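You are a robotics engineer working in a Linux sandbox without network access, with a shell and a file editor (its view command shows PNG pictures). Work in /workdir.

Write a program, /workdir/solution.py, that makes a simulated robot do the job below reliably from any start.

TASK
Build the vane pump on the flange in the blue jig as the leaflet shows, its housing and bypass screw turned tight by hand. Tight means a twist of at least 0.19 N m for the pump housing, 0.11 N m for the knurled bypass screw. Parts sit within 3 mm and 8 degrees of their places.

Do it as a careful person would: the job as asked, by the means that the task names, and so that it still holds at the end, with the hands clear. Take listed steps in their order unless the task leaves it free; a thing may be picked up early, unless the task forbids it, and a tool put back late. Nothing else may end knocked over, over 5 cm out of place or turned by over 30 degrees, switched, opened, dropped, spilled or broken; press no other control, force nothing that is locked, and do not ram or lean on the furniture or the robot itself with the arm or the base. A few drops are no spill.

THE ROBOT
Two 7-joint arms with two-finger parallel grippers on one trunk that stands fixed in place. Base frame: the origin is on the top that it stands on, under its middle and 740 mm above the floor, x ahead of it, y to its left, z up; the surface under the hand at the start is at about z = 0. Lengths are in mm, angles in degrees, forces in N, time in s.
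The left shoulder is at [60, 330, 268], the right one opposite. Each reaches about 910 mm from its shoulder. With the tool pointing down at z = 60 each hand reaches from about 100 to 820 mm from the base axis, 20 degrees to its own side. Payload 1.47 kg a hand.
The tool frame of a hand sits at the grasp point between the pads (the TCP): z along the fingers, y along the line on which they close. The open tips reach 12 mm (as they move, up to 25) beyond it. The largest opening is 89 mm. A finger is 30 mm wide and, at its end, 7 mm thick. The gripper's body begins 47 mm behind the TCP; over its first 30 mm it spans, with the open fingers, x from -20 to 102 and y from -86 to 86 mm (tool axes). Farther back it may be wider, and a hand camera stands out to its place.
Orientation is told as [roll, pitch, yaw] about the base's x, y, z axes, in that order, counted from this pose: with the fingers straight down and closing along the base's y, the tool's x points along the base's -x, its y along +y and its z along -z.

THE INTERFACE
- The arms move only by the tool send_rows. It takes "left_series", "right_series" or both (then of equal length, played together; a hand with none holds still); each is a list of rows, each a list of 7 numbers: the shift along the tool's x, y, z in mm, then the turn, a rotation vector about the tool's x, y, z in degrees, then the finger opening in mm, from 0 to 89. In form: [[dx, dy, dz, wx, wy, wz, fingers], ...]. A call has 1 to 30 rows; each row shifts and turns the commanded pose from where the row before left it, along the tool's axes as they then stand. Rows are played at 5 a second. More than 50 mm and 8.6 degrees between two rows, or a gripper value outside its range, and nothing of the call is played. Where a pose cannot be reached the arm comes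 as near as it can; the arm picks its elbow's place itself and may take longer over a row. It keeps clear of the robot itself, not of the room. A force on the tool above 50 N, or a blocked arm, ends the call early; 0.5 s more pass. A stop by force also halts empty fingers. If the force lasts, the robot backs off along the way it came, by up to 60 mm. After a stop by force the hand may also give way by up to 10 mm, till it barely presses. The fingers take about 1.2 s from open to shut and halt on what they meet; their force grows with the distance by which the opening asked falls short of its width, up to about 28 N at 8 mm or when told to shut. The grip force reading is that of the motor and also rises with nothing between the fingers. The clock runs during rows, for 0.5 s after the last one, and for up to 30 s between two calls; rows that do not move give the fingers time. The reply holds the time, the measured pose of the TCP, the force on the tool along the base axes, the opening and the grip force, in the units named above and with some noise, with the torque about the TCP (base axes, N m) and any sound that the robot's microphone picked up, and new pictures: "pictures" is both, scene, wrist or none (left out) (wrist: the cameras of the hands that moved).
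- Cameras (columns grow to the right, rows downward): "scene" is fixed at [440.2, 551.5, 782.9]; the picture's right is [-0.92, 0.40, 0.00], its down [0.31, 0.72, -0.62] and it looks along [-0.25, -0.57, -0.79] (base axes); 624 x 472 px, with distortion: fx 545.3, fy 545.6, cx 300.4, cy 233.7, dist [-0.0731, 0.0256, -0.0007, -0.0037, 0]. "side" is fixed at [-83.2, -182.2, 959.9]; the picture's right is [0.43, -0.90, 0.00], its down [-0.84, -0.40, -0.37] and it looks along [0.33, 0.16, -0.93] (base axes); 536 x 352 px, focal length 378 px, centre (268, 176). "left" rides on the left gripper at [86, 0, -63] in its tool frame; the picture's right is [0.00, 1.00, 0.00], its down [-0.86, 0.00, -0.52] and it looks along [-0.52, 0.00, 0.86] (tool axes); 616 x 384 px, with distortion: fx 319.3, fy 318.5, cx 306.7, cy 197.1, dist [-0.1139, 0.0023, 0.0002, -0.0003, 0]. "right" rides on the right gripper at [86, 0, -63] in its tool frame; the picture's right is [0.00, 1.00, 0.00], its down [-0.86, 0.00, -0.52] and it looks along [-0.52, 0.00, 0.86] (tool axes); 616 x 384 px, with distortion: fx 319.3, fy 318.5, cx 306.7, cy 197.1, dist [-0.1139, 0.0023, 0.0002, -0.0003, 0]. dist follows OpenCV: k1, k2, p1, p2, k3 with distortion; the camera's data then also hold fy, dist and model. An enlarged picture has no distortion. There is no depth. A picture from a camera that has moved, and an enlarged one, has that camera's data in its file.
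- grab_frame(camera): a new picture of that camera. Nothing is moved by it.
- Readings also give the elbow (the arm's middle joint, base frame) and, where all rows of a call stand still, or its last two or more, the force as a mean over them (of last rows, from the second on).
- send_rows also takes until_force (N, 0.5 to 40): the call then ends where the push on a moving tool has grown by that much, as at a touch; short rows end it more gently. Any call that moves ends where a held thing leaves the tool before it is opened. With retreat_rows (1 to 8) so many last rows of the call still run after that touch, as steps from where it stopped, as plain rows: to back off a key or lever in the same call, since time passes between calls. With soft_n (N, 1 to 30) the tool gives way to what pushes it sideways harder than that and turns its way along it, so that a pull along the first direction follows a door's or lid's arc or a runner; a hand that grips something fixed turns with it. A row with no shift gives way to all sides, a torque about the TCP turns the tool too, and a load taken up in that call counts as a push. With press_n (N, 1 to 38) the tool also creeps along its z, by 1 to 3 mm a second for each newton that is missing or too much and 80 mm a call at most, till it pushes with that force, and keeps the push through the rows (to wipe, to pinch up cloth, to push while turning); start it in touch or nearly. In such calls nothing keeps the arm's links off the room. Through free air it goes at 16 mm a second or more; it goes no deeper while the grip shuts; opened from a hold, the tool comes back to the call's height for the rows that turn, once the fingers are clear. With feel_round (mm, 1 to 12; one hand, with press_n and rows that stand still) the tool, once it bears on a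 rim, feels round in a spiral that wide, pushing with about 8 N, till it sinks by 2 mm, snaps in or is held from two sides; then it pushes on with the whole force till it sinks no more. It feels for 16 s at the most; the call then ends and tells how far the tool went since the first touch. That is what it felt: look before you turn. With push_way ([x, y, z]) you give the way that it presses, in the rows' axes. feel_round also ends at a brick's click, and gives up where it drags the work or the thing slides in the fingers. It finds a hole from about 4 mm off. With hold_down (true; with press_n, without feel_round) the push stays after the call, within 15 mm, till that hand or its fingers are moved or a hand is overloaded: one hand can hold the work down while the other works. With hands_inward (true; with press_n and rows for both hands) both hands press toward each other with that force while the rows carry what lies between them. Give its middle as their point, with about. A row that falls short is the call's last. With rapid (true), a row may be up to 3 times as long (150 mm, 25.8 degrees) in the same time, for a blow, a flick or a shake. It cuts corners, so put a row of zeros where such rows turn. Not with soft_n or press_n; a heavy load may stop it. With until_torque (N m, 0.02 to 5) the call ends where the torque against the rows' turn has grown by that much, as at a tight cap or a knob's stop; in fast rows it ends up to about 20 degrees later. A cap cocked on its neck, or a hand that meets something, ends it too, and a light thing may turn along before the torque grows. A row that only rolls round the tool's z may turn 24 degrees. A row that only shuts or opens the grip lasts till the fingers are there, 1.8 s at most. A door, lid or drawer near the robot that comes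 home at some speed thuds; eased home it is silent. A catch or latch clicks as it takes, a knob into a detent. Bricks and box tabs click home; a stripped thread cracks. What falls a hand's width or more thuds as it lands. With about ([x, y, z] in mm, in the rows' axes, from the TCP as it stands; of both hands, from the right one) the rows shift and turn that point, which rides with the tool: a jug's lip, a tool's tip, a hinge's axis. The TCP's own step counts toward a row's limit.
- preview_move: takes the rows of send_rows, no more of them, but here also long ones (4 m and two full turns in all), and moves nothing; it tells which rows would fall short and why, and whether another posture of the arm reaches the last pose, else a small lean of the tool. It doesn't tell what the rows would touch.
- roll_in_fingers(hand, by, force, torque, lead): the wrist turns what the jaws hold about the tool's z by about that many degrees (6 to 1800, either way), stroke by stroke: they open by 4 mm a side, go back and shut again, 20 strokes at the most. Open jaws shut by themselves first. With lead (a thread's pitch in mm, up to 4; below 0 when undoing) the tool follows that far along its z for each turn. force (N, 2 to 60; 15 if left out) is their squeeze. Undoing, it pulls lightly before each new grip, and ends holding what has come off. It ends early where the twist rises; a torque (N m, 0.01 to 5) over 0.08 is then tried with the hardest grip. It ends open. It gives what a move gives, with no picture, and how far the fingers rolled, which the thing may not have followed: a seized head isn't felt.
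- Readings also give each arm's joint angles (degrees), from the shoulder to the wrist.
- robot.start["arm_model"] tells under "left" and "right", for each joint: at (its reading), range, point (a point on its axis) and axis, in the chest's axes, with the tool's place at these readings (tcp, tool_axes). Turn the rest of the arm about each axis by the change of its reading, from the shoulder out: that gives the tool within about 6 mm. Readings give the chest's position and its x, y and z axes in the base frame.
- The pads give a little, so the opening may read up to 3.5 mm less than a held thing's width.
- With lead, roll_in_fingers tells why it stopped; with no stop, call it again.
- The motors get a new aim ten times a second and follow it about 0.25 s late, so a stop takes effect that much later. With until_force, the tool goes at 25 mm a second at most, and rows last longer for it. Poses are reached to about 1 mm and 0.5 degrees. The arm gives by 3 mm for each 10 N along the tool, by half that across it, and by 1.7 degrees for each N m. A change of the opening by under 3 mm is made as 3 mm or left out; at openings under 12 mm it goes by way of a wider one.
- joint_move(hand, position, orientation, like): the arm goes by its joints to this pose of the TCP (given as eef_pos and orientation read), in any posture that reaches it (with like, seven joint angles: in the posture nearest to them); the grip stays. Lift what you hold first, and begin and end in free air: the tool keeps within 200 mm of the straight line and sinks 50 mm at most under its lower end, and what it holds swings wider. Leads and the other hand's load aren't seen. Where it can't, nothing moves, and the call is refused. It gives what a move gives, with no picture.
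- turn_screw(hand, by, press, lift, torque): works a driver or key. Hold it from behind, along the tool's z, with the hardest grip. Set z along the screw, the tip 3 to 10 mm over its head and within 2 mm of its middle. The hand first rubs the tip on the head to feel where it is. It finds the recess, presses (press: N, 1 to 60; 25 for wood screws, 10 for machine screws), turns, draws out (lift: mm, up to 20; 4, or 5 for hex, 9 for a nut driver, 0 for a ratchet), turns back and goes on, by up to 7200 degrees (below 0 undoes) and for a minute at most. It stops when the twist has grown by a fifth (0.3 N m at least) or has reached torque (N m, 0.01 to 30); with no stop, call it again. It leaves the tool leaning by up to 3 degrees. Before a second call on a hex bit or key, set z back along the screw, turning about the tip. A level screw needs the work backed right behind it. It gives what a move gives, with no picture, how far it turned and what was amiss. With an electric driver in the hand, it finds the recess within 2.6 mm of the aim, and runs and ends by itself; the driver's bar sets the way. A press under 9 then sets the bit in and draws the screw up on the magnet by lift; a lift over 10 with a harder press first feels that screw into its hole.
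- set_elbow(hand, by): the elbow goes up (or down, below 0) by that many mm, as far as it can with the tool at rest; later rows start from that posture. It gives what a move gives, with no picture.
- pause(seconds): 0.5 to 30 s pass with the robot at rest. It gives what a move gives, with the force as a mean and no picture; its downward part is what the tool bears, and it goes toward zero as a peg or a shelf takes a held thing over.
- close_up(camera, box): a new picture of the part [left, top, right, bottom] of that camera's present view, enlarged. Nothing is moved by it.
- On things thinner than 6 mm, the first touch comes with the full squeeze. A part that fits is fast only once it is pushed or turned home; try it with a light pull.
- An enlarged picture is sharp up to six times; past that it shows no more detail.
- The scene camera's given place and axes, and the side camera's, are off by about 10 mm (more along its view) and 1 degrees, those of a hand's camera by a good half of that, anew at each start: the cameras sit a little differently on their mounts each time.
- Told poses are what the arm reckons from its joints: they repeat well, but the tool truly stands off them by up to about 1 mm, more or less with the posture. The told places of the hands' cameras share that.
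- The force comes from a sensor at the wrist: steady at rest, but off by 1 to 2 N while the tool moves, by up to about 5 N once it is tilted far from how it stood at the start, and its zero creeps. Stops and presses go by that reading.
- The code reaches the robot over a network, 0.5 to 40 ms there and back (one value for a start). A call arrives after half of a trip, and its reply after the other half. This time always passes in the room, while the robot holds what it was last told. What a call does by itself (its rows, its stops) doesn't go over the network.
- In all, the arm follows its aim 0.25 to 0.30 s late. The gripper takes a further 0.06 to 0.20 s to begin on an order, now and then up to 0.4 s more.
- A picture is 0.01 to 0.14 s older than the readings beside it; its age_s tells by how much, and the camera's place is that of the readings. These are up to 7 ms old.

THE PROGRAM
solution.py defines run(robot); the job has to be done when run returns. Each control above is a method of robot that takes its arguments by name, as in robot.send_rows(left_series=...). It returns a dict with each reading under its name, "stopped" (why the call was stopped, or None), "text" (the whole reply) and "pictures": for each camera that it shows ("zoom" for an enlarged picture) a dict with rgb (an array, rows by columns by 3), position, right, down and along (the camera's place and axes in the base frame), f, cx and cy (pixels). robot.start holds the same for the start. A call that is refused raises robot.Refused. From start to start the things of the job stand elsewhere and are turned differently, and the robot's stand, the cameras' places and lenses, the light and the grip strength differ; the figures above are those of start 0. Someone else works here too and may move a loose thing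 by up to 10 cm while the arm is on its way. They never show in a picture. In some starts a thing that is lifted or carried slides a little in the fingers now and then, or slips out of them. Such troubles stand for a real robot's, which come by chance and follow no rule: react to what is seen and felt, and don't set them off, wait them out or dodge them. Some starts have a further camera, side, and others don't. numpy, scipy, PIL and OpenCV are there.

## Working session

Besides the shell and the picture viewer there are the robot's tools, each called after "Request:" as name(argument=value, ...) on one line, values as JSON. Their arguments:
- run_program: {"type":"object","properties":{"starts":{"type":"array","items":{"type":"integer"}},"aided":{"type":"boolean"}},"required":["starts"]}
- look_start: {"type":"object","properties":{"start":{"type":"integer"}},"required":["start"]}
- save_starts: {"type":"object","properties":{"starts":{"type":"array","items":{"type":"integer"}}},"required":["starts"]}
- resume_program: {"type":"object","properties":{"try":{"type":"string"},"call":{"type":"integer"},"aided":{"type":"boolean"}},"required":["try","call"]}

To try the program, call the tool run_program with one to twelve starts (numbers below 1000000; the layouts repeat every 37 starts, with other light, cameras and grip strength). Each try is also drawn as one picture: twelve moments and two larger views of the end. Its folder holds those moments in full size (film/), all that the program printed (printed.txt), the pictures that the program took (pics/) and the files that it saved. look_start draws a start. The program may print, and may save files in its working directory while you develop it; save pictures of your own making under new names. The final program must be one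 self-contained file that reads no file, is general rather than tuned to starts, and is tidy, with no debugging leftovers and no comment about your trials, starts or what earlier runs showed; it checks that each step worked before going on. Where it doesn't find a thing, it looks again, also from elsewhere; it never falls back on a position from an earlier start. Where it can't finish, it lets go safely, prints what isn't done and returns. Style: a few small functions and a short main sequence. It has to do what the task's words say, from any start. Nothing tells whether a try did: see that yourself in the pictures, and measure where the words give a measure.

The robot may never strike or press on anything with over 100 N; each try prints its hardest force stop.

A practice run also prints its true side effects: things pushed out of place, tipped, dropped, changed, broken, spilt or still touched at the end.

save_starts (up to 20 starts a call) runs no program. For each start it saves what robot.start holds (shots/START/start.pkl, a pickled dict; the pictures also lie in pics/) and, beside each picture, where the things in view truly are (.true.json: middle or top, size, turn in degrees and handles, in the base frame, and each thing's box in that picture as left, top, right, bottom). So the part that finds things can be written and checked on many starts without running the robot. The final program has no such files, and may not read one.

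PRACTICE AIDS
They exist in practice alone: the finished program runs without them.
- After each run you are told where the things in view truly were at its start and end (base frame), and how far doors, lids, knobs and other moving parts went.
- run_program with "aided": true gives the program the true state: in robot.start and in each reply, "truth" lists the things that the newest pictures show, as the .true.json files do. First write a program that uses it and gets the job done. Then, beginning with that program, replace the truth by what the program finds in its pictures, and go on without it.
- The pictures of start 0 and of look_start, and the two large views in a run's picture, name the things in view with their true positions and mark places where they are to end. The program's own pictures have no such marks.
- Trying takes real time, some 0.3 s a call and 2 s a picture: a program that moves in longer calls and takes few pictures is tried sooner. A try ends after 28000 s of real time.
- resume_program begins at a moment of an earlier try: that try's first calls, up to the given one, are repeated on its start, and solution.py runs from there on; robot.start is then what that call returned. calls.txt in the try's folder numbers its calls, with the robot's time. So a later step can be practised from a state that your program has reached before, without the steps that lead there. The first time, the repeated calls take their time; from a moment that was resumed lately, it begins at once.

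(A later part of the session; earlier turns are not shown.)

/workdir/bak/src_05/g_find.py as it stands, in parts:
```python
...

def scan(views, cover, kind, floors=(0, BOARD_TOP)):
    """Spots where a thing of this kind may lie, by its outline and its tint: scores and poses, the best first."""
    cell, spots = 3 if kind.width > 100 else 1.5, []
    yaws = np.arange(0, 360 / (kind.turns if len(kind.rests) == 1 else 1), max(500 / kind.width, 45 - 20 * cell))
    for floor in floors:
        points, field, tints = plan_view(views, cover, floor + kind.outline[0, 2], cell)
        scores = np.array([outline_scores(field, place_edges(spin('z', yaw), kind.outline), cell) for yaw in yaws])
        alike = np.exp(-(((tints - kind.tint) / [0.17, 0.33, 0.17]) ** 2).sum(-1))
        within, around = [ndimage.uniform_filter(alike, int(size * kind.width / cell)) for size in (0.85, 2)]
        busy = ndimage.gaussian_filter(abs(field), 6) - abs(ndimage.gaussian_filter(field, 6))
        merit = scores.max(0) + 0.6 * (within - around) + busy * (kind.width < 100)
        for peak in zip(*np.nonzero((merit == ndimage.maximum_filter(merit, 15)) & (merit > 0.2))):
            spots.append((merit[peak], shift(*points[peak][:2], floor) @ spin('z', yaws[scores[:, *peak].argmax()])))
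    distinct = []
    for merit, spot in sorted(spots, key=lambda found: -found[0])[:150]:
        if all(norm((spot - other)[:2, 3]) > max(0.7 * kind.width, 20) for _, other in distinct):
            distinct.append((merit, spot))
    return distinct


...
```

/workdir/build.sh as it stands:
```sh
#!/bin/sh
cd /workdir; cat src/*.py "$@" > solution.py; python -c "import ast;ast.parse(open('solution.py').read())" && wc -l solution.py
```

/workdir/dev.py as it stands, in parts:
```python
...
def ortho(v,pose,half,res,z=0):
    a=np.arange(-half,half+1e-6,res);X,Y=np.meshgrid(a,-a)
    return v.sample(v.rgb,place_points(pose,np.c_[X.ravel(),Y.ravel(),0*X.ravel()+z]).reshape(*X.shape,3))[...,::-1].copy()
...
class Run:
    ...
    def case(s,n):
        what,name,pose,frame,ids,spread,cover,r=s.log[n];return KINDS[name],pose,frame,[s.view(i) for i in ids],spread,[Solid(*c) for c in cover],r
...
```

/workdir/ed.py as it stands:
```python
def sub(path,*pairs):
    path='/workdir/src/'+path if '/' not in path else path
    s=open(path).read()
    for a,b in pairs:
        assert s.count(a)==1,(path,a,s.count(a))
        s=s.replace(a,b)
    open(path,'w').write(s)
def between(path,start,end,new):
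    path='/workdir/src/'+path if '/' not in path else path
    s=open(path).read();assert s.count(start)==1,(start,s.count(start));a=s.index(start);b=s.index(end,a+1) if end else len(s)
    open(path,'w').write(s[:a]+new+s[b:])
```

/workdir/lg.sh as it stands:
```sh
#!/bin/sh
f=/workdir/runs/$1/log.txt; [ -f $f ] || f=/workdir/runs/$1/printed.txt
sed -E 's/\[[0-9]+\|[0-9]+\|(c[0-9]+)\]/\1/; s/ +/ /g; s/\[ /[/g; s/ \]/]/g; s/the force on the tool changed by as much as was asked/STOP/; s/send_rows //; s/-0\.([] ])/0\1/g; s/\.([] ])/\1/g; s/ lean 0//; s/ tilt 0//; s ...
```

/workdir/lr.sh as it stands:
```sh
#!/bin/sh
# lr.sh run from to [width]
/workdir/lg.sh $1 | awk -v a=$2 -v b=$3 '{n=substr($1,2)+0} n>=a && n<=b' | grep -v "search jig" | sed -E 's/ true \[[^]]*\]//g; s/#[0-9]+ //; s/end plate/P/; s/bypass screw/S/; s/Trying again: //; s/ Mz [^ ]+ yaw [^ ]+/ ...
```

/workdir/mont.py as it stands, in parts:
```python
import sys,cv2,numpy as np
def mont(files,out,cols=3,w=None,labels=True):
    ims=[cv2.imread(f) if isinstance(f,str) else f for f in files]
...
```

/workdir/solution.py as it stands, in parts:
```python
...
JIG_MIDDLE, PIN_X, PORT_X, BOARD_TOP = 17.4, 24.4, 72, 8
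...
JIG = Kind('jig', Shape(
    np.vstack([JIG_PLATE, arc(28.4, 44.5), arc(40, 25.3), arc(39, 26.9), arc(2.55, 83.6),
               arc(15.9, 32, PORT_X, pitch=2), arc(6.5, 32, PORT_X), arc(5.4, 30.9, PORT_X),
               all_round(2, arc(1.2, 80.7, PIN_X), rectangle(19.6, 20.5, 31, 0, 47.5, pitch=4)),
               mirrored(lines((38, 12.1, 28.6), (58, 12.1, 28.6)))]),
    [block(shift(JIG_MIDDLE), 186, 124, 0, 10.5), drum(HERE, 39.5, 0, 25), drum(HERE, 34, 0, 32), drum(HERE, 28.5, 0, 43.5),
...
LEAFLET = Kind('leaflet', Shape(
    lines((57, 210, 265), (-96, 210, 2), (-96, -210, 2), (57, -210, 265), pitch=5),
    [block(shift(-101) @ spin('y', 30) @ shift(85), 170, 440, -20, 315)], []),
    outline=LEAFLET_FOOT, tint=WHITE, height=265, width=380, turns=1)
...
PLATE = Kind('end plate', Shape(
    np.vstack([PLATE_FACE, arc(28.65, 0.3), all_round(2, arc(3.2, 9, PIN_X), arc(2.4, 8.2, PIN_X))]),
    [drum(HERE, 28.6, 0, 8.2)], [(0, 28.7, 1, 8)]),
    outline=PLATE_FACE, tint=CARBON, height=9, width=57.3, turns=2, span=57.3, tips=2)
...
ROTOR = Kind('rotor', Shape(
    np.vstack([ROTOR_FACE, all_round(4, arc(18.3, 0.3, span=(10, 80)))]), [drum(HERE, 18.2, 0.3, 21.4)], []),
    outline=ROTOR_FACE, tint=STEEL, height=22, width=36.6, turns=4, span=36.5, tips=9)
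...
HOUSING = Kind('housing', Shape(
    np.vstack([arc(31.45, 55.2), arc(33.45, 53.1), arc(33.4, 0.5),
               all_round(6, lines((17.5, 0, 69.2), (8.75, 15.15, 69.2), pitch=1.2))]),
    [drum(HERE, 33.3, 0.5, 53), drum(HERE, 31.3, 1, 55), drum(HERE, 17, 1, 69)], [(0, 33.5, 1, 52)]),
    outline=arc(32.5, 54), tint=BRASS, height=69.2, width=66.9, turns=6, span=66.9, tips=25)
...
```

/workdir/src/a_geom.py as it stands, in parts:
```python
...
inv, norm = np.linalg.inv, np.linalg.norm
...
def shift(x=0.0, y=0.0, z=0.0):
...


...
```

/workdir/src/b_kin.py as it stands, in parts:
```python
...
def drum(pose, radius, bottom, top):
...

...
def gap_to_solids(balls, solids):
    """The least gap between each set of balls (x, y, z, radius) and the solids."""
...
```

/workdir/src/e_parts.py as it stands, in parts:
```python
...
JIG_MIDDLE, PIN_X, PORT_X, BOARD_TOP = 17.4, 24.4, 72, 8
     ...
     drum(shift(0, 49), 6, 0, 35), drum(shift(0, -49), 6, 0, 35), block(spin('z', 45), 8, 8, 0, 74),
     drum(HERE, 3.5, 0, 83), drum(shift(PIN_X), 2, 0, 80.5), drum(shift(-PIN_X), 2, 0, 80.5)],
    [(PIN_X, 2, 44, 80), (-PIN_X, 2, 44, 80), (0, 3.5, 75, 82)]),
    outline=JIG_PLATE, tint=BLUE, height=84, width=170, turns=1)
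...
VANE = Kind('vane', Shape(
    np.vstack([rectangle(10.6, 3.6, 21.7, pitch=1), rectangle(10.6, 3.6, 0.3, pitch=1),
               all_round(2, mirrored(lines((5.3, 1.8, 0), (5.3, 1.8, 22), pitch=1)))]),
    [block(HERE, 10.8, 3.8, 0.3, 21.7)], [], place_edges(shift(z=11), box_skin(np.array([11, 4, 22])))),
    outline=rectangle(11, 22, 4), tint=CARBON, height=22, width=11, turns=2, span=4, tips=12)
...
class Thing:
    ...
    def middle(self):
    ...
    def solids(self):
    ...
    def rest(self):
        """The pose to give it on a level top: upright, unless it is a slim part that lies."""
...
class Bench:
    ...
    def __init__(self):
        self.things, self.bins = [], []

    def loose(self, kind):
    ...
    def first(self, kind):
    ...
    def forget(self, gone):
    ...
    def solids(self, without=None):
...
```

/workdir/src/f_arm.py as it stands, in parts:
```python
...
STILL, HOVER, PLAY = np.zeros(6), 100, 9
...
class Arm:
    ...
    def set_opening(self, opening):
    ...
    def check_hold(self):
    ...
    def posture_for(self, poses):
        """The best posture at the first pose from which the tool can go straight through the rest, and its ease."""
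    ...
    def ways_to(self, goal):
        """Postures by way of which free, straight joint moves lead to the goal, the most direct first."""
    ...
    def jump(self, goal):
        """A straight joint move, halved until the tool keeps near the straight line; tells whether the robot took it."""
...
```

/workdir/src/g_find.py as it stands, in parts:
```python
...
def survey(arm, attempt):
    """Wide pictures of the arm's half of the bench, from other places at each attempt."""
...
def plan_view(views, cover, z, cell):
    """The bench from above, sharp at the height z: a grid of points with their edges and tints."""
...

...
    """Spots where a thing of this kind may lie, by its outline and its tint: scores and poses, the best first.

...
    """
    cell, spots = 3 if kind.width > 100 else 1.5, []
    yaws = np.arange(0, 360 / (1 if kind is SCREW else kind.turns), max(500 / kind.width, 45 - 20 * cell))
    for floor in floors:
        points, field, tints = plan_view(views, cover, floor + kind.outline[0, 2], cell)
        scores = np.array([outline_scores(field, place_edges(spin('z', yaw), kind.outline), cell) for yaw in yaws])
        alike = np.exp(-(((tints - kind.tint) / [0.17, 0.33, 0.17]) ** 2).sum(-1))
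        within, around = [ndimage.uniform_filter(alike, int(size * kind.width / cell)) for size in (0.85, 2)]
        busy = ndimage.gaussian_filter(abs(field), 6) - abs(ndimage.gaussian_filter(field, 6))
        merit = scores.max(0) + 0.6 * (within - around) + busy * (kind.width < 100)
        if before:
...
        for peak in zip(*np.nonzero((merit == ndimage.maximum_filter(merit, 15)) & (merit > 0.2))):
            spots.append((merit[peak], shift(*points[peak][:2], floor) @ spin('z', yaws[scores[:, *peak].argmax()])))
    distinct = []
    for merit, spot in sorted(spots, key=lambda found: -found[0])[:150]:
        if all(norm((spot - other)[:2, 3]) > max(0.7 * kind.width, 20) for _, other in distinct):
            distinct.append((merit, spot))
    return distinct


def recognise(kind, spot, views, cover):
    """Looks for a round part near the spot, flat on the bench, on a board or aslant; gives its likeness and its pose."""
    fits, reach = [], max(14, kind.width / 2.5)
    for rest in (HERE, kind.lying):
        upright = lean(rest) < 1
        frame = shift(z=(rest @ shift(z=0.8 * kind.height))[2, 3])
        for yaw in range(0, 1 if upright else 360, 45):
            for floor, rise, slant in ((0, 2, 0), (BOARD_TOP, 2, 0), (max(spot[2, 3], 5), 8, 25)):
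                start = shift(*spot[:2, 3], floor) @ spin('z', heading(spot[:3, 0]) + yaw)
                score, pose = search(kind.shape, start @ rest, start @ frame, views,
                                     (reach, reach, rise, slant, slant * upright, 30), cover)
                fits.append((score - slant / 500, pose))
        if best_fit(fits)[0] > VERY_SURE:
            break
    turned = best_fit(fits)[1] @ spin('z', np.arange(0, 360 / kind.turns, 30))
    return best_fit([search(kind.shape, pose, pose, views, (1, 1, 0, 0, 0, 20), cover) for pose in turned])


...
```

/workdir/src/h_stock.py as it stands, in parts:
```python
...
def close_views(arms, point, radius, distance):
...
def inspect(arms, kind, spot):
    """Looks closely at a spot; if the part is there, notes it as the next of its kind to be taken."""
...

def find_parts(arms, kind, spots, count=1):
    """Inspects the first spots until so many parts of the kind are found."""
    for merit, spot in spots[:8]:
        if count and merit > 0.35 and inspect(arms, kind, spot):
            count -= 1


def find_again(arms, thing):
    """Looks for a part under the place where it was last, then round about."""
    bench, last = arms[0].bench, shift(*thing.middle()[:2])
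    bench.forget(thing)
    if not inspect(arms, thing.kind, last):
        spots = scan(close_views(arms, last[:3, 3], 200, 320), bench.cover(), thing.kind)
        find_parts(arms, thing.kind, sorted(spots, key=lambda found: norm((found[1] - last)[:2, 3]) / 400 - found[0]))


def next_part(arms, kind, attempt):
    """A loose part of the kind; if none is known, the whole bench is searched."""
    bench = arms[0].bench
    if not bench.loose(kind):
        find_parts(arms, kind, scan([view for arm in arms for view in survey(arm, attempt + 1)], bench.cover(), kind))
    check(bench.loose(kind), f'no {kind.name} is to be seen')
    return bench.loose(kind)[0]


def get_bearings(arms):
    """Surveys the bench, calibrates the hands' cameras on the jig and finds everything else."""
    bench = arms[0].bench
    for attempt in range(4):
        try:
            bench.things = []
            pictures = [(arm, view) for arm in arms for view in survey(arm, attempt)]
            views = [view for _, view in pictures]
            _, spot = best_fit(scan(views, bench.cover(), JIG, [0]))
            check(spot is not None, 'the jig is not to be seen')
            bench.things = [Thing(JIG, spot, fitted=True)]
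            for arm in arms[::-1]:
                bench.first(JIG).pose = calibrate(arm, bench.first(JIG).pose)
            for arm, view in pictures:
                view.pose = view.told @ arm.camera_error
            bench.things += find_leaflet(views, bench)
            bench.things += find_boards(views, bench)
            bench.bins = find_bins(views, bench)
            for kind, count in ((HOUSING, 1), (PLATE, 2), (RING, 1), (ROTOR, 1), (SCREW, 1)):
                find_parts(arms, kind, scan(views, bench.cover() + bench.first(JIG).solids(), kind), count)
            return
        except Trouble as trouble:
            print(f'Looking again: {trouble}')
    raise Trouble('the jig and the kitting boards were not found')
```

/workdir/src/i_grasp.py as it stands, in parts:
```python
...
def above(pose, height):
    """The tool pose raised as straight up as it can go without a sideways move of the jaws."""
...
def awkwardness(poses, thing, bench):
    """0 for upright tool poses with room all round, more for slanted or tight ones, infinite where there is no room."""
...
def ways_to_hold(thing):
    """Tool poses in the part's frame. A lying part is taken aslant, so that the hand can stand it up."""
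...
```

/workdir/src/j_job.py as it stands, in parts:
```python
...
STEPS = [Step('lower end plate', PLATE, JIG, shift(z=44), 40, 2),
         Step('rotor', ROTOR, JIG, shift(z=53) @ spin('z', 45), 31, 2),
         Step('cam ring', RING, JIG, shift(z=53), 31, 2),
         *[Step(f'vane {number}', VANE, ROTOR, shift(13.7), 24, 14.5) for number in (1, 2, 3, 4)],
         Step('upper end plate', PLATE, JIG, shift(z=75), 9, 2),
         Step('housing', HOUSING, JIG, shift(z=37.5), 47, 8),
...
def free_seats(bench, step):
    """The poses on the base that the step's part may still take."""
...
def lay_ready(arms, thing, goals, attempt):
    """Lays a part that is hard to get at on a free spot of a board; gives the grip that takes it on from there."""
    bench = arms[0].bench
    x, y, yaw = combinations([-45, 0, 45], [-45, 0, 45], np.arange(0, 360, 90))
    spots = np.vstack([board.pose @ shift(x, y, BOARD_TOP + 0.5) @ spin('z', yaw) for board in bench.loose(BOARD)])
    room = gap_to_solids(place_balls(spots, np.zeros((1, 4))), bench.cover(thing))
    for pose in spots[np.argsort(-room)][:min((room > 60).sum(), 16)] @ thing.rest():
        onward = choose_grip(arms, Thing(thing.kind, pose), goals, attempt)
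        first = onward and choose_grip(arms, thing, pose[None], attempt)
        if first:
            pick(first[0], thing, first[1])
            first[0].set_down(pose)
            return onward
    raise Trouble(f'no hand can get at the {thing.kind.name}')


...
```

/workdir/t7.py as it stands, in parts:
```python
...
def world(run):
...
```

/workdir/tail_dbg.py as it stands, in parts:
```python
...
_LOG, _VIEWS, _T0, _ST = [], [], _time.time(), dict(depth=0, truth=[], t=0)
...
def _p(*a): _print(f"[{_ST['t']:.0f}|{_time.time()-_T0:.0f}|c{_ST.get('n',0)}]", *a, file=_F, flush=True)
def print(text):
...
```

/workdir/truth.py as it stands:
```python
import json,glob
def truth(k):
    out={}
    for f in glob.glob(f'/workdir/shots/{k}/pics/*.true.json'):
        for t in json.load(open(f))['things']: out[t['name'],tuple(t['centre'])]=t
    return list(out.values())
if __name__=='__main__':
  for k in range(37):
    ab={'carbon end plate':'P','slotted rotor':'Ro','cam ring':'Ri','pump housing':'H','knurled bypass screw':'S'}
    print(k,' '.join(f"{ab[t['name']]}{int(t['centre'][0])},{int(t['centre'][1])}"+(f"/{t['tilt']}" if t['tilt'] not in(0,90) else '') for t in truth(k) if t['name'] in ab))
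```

View /workdir/pics/m39.png

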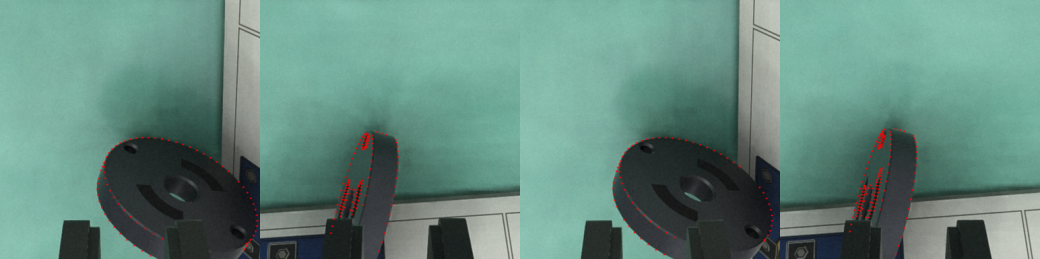

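```bash
cd /workdir && python - <<'E'
from ed import *
sub('g_find.py',('''def scan(views, cover, kind, floors=(0, BOARD_TOP)):
    """Spots where a thing of this kind may lie, by its outline and its tint: scores and poses, the best first."""
''','''def scan(views, cover, kind, floors=(0, BOARD_TOP), before=None):
    """Spots where a thing of this kind may lie, by its outline and its tint: scores and poses, the best first.

    With views and their cover from before, a spot counts the more, the more it has changed since.
    """
'''),
("        for peak in zip(",'''        if before:
            change = norm((tints - plan_view(*before, points[0, 0, 2], cell)[2]) * [4, 2, 4], axis=-1)
            merit *= 0.3 + ndimage.uniform_filter(change.clip(max=1), int(0.7 * kind.width / cell))
        for peak in zip('''),
("        for yaw in range(0, 1 if upright else 360, 45):\n","        for yaw in range(0, 1 if upright else 360, 45):\n"))
E
cat > t19.py <<'E'
from dev import *
for run in sorted(glob.glob('runs/02[457]*/save.pkl')+glob.glob('runs/03*/save.pkl')):
    R=Run(run.split('/')[1]);first=[n for n,l in enumerate(R.log) if l[0]=='search' and tuple(l[5])==(6,6,0,0,0,8)]
    if not first: continue
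    K,pose,_,_,_,cover,_=R.case(first[0]);before=(R.case(0)[3],cover+Thing(K,pose).solids());k=0
    for n,l in enumerate(R.log):
        if n>first[0] and l[0]=='scan' and k<4:
            K,_,_,V,a,cover,r=R.case(n);k+=1
            T=[np.array(t['centre']) for v in V for t in v.truth if t['name'].endswith(K.name) and gap_to_solids(np.array([[*t['centre'],0.]]),cover)>0]
            f=lambda S:' '.join(f'{m:.2f}'+'*'*any(norm(p[:2,3]-t[:2])<K.width*.5+10 for t in T) for m,p in S[:6])
            print(run[5:16],n,K.name,len(V),T[0] if T else '-','|',f(r),'|',f(scan(V,cover,K,before=before)),flush=True)
E
python t19.py
```

```text
024_start3/ 65 vane 8 [ 234. -153.   19.] | 1.09* 0.67 0.64 0.63 0.63 0.60 | 1.41* 0.78 0.71 0.68 0.66 0.65
024_start3/ 67 vane 2 [ 234. -153.   19.] | 1.10* 0.88 0.78 0.69 0.58 0.56 | 1.42* 1.03 1.00 0.81 0.75 0.70
024_start3/ 69 vane 2 [ 234. -153.   19.] | 1.07* 0.93 0.78 0.72 0.59 0.56 | 1.39* 1.06 1.00 0.80 0.78 0.73
024_start3/ 71 vane 2 [ 234. -153.   19.] | 1.09* 0.88 0.77 0.70 0.60 0.58 | 1.42* 1.03 0.98 0.84 0.81 0.70
024_start7/ 23 end plate 2 [424. 171.   5.] | 1.24* 1.23* 0.56 0.51 0.49 0.41 | 1.61* 1.60* 0.38 0.37 0.36 0.35
024_start7/ 72 vane 2 [ 287. -200.   21.] | 0.76 0.63 0.58 0.50 0.49 0.48 | 0.88 0.56 0.56 0.56 0.56 0.54
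024_start7/ 75 vane 2 [ 287. -200.   21.] | 0.90 0.76 0.56 0.53 0.52 0.49 | 1.16 0.93 0.59 0.53 0.48 0.42
024_start7/ 79 vane 2 [ 287. -200.   21.] | 0.79 0.78 0.72 0.63 0.62 0.60 | 0.99 0.78 0.78 0.77 0.73 0.72
024_start9/ 53 end plate 2 [424.   2.   5.] | 1.08* 0.49 0.47 0.47 0.40 0.38 | 1.40* 0.36 0.31 0.30 0.27 0.26
024_start9/ 68 bypass screw 2 [ 488. -367.   12.] | 0.64* 0.58 0.55 0.49 0.48 0.47 | 0.80* 0.71 0.68 0.61 0.59 0.58
024_start9/ 71 bypass screw 2 [ 488. -367.   12.] | 0.66* 0.60 0.55 0.48 0.47 0.46 | 0.82* 0.72 0.70 0.59 0.57 0.55
024_start9/ 74 bypass screw 2 [ 488. -367.   12.] | 0.63* 0.59 0.55 0.48 0.48 0.44 | 0.77* 0.72 0.69 0.59 0.57 0.56
025_start1/ 54 vane 2 [ 260. -273.   20.] | 0.75 0.72 0.65 0.54 0.54 0.52 | 0.69 0.65 0.55 0.48 0.40 0.39
025_start8/ 37 vane 2 [ 207. -145.   21.] | 0.81 0.79 0.64 0.61 0.54 0.53 | 0.92 0.70 0.60 0.44 0.40 0.38
025_start8/ 43 vane 2 [ 207. -145.   21.] | 0.77 0.73 0.67 0.65 0.55 0.50 | 0.77 0.74 0.71 0.57 0.44 0.43
025_start8/ 49 vane 2 [ 207. -145.   21.] | 0.80 0.73 0.71 0.66 0.53 0.51 | 0.77 0.76 0.70 0.55 0.45 0.41
025_start8/ 54 vane 2 [ 207. -145.   21.] | 0.78 0.77 0.68 0.57 0.55 0.53 | 0.74 0.68 0.63 0.51 0.44 0.42
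027_start10 32 cam ring 2 [131.  38.  11.] | 1.19* 0.54 0.32 0.31 0.28 0.26 | 1.55* 0.65 0.36 0.34 0.34 0.33
027_start4/ 31 end plate 2 [494. -70.  29.] | 0.55 0.49 0.45 0.45 0.43 0.43 | 0.37 0.34 0.32 0.32 0.30 0.30
027_start4/ 39 end plate 2 [497. 337.   5.] | 1.18* 0.31 0.29 0.27 0.26 0.23 | 1.53* 0.28 0.23 0.21 0.21 0.21
027_start4/ 83 vane 2 [285.  68.  14.] | 0.81 0.77 0.77 0.65 0.61 0.60 | 1.06 0.92 0.80 0.78 0.76 0.63*
027_start4/ 97 end plate 8 [494. -70.  29.] | 0.62 0.55 0.53 0.51 0.50 0.50 | 0.81 0.71 0.54 0.47 0.46 0.46
027_start7/ 54 end plate 2 [446. 304.   5.] | 1.28* 0.63 0.35 0.32 0.32 0.30 | 1.66* 0.59 0.30 0.27 0.24 0.22
027_start7/ 71 bypass screw 2 [ 348. -255.   20.] | 0.67 0.63* 0.54 0.48 0.44 0.43* | 0.61 0.55 0.53 0.50 0.48 0.42*
```

```bash
cd /workdir && cat > t18.py <<'E'
from dev import *
ims=[]
for run,n in (('027_start4',83),('027_start4',97),('024_start9',68),('025_start8',37)):
    R=Run(run);first=[n for n,l in enumerate(R.log) if l[0]=='search' and tuple(l[5])==(6,6,0,0,0,8)]
    K,pose,_,_,_,cover,_=R.case(first[0]);before=(R.case(0)[3],cover+Thing(K,pose).solids())
    K,_,_,V,a,cover,r=R.case(n);P,f,t=plan_view(V,cover,8,1.5)
    im=np.exp(t+t[...,1:2]*[1,0,1]+[4.85,5.15,5.1])-30;im=im.clip(0,255).astype(np.uint8)[...,::-1].copy();im[norm(t,axis=-1)==0]=0
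    for m,p in scan(V,cover,K,before=before)[:7]:
        c=(int((p[0,3]+150)/1.5),int((p[1,3]+800)/1.5));cv2.circle(im,c,14,(0,0,255),2);cv2.putText(im,f'{m:.1f}',(c[0]+14,c[1]),0,.7,(0,255,255),2)
    ims.append(im)
mont(ims,'pics/m40.png',4,330)
E
python t18.py
```

```text
(no output)
```

View /workdir/pics/m40.png

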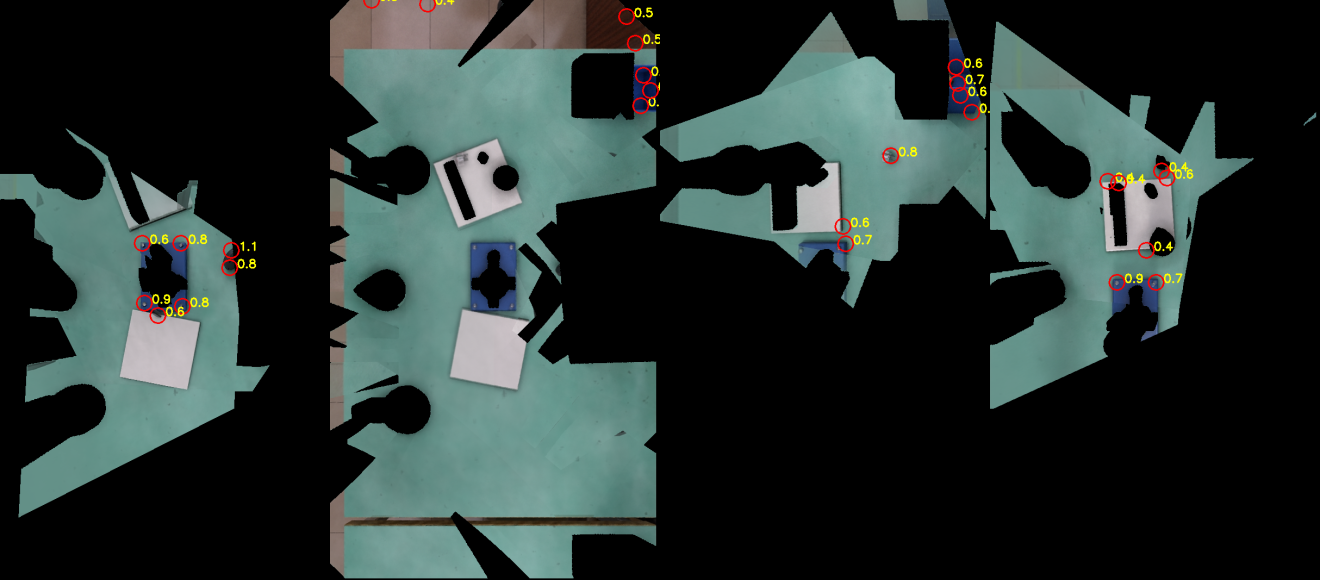

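```bash
cd /workdir && cat > t18.py <<'E'
from dev import *
R=Run('027_start0');n=[n for n,l in enumerate(R.log) if l[0]=='calibrate'][-1];K,_,_,V,_,_,r=R.case(n)
im=np.median([ortho(v,r[1]@shift(JIG_MIDDLE),100,.5,12) for v in V],0).astype(np.uint8)
for x in (-78,78):
    for y in (-47,47): cv2.circle(im,(200+2*x,200-2*y),14,(0,0,255),1)
cv2.imwrite('pics/m41.png',im[60:-60])
E
python t18.py
```

```text
(no output)
```

View /workdir/pics/m41.png

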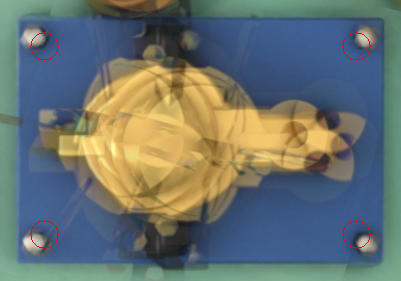

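```bash
cd /workdir && python - <<'E'
from ed import *
sub('e_parts.py',("drum(shift(-PIN_X), 2, 0, 80.5)],\n","drum(shift(-PIN_X), 2, 0, 80.5),\n     *[drum(shift(JIG_MIDDLE + x, y), 6, 10, 14) for x in (-82, 82) for y in (-51, 51)]],\n"),
("        self.things, self.bins = [], []\n","        self.things, self.bins, self.first_sight = [], [], None\n"))
between('g_find.py',"        if before:\n","        for peak in zip(",'''        if before:
            _, _, earlier = plan_view(*before, floor + kind.outline[0, 2], cell)
            change = np.where(earlier.any(-1), norm((tints - earlier) * [4, 2, 4], axis=-1).clip(max=1), 0.5)
            merit *= 0.3 + ndimage.uniform_filter(change, int(0.7 * kind.width / cell))
''')
between('h_stock.py',"def find_parts(","def next_part(",'''def find_parts(arms, kind, spots, count=1):
    """Inspects the first spots until so many parts of the kind are found; tells whether they were."""
    for spot in [spot for merit, spot in spots if merit > 0.35][:6]:
        if count and inspect(arms, kind, spot):
            count -= 1
    return not count


def find_again(arms, thing):
    """Looks for a part under the place where it was last, then round about, then all over the bench."""
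    bench, last = arms[0].bench, shift(*thing.middle()[:2])

    def found_in(views):
        spots = scan(views, bench.cover(), thing.kind, before=bench.first_sight)
        return find_parts(arms, thing.kind, sorted(spots, key=lambda spot: norm((spot[1] - last)[:2, 3]) / 400 - spot[0]))

    bench.forget(thing)
    if not (inspect(arms, thing.kind, last) or found_in(close_views(arms, last[:3, 3], 200, 320))):
        found_in([view for arm in arms for view in survey(arm, 0)])


''')
sub('h_stock.py',("kind), count)\n            return\n","kind), count)\n            bench.first_sight = views, bench.cover()\n            return\n"))
sub('j_job.py',("    for pose in spots[np.argsort(-room)][:min((room > 60).sum(), 16)] @ thing.rest():\n",
"    order = np.argsort(norm(spots[:, :3, 3] - thing.middle(), axis=1) / 10 - room.clip(max=100))\n    for pose in spots[order[room[order] > 60][:24]] @ thing.rest():\n"))
E
cat > tail_drop.py <<'E'

# ---- practice: let go of parts on purpose
_go, _dropped = Arm.go, {}
def _go2(self, goal):
    if self.held and not self.other.held and _ST.get('left', 5) > 0 and _ST['rng'].random() < _ST['p'] and _dropped.get(self.held.kind.name, 0) < (2 if self.held.kind is VANE else 1):
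        _ST['left'] = _ST.get('left', 5) - 1; _dropped[self.held.kind.name] = _dropped.get(self.held.kind.name, 0) + 1
        way = next(self.ways_to(goal), None); share = min(_ST['rng'].uniform(0, 1.2), 1)
        if way: self.jump(self.joints + share * (way[0] - self.joints))
        _p('>>> DROP', self.held.kind.name, self.pose[:3, 3].round())
        self.set_opening(self.span + PLAY); self.check_hold()
    _go(self, goal)
Arm.go = _go2
_run2 = run
def run(robot):
    _ST['rng'] = np.random.default_rng(int(abs(robot.start['left_eef_pos'][0]) * 10)); _ST['p'] = .4
    _run2(robot)
E
cp -r src bak/src_06; ./build.sh tail_dbg.py; python t7.py "range(0,37,2)" > /tmp/a.txt 2>&1 & python t7.py "range(1,37,2)" > /tmp/b.txt 2>&1; wait; cat /tmp/a.txt /tmp/b.txt | sort -n | sed 's/,[0-9]*s//g; s/\[.*\] //'
```

```text
1563 solution.py
0 ane 4:r,t0,e0.3,g7 screw:r,t55,e0.6,g3
1 screw:r,t70,e1.0,g10
2 screw:r,t70,e1.0,g10
3 screw:r,t70,e1.0,g10
4 RELAY t90 screw:l,t40,e0.8,g11
5 screw:r,t40,e1.0,g11
6 screw:r,t55,e0.4,g7
7 screw:r,t40,e1.0,g11
8 screw:r,t55,e1.0,g11
9 screw:r,t70,e1.0,g10
10 lower end plate:FAIL upper end plate:FAIL bypass screw:FAIL
11 screw:r,t40,e1.0,g11
12 screw:r,t40,e0.5,g6
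13 ane 4:r,t0,e0.2,g7 screw:r,t40,e1.0,g11
14 screw:r,t40,e1.0,g14
15 rotor:FAIL ane 4:r,t0,e0.2,g7 screw:r,t40,e0.8,g6
16 screw:r,t40,e0.4,g11
17 upper end plate:FAIL housing:FAIL bypass screw:FAIL
18 screw:r,t40,e1.0,g11
19 screw:r,t40,e1.0,g13
20 screw:r,t70,e0.9,g10
21 screw:r,t40,e1.0,g11
22 screw:r,t55,e1.0,g11
23 screw:r,t40,e1.0,g11
24 screw:r,t40,e1.0,g11
25 screw:r,t40,e1.0,g11
26 ane 4:r,t0,e0.4,g7 screw:r,t55,e0.6,g7
27 screw:r,t40,e1.0,g11
28 screw:r,t70,e1.0,g10
29 ane 1:r,t0,e0.3,g7 ane 2:r,t0,e0.2,g7 ane 3:r,t0,e0.3,g7 screw:r,t40,e1.0,g11
30 screw:r,t40,e1.0,g10
31 screw:r,t70,e1.0,g10
32 ane 2:r,t0,e0.2,g7 ane 3:r,t0,e0.3,g7 screw:r,t40,e1.0,g11
33 RELAY t90 screw:r,t40,e1.0,g11
34 screw:r,t40,e0.7,g11
35 screw:r,t40,e1.0,g11
36 screw:r,t40,e1.0,g11
```

```bash
cd /workdir && python truth.py | sed -n '11p;16p;18p'; grep -E "^(10|15|17) " /tmp/a.txt /tmp/b.txt; ./lr.sh 027_start10 0 900 100 | grep -E "calibrate|GRIP (P|S)"; cat > t18.py <<'E'
from t7 import *
for run,K in ((10,PLATE),(15,ROTOR),(17,HOUSING)):
    b,arms=world(run);print(run,b.first(JIG).pose[:2,3],b.first(LEAFLET).pose[:2,3])
    for th in b.loose(K):
        step=[s for s in STEPS if s.kind is K][0];G=ways_to_hold(th);goals=shift(z=step.drop)@b.first(JIG).pose@free_seats(b,step)
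        c=awkwardness(th.pose@G,th,b);print(th.middle(),np.isfinite(c).sum(),np.isfinite(awkwardness(goals[:,None]@G,th,b)).sum(),[max([a.posture_for([above(th.pose@g,100),th.pose@g])[1] for g in G[c<np.inf][::5]],default=-1) for a in arms])
E
python t18.py
```

```text
10 P414,165 Ro126,-54 Ri93,127 P439,-81 H371,-322 S468,-389
15 P108,11 Ro334,-44 Ri192,379 P270,111 H297,-165 S195,-411
17 P222,287 Ro153,-49 Ri103,189 P434,11 H409,-194/11 S470,-369
/tmp/a.txt:10 [300. -43.] lower end plate:FAIL upper end plate:FAIL bypass screw:FAIL
/tmp/b.txt:15 [300.  12.] rotor:FAIL ane 4:r,t0,e0.2,g7,0s screw:r,t40,e0.8,g6,1s
/tmp/b.txt:17 [300.  -8.] upper end plate:FAIL housing:FAIL bypass screw:FAIL
c28 calibrate right [7 2 -2 0 0 0] [300 -120] -89.9
c39 calibrate left [-4 -9 1 -0 0 0] [300 -119] -89.9
c75 GRIP P right slant 0 yaw -15
c375 GRIP P left slant 0 yaw 2
c462 GRIP S right slant 40 yaw -91
c462 GRIP S right slant 90 yaw 24
c490 GRIP S left slant 55 yaw 88Traceback (most recent call last):
  File "/workdir/t18.py", line 3, in <module>
    b,arms=world(run);print(run,b.first(JIG).pose[:2,3],b.first(LEAFLET).pose[:2,3])
                                                        ~~~~~~~^^^^^^^^^
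  File "/workdir/src/e_parts.py", line 144, in first
    return next(thing for thing in self.things if thing.kind is kind)
StopIteration
```

```bash
cd /workdir && grep -h "search leaflet" runs/02[57]*/log.txt | awk '{print $5}' | tr '\n' ' '; ./build.sh tail_dbg.py tail_drop.py
```

```text
0.69 0.23 0.63 0.51 0.27 0.59 0.70 0.22 0.24 0.59 0.58 0.40 0.61 0.29 0.43 0.46 0.61 0.68 0.68 0.18 0.62 0.27 0.45 0.29 0.57 0.68 0.23 0.24 0.58 0.26 0.51 0.58 1579 solution.py
```

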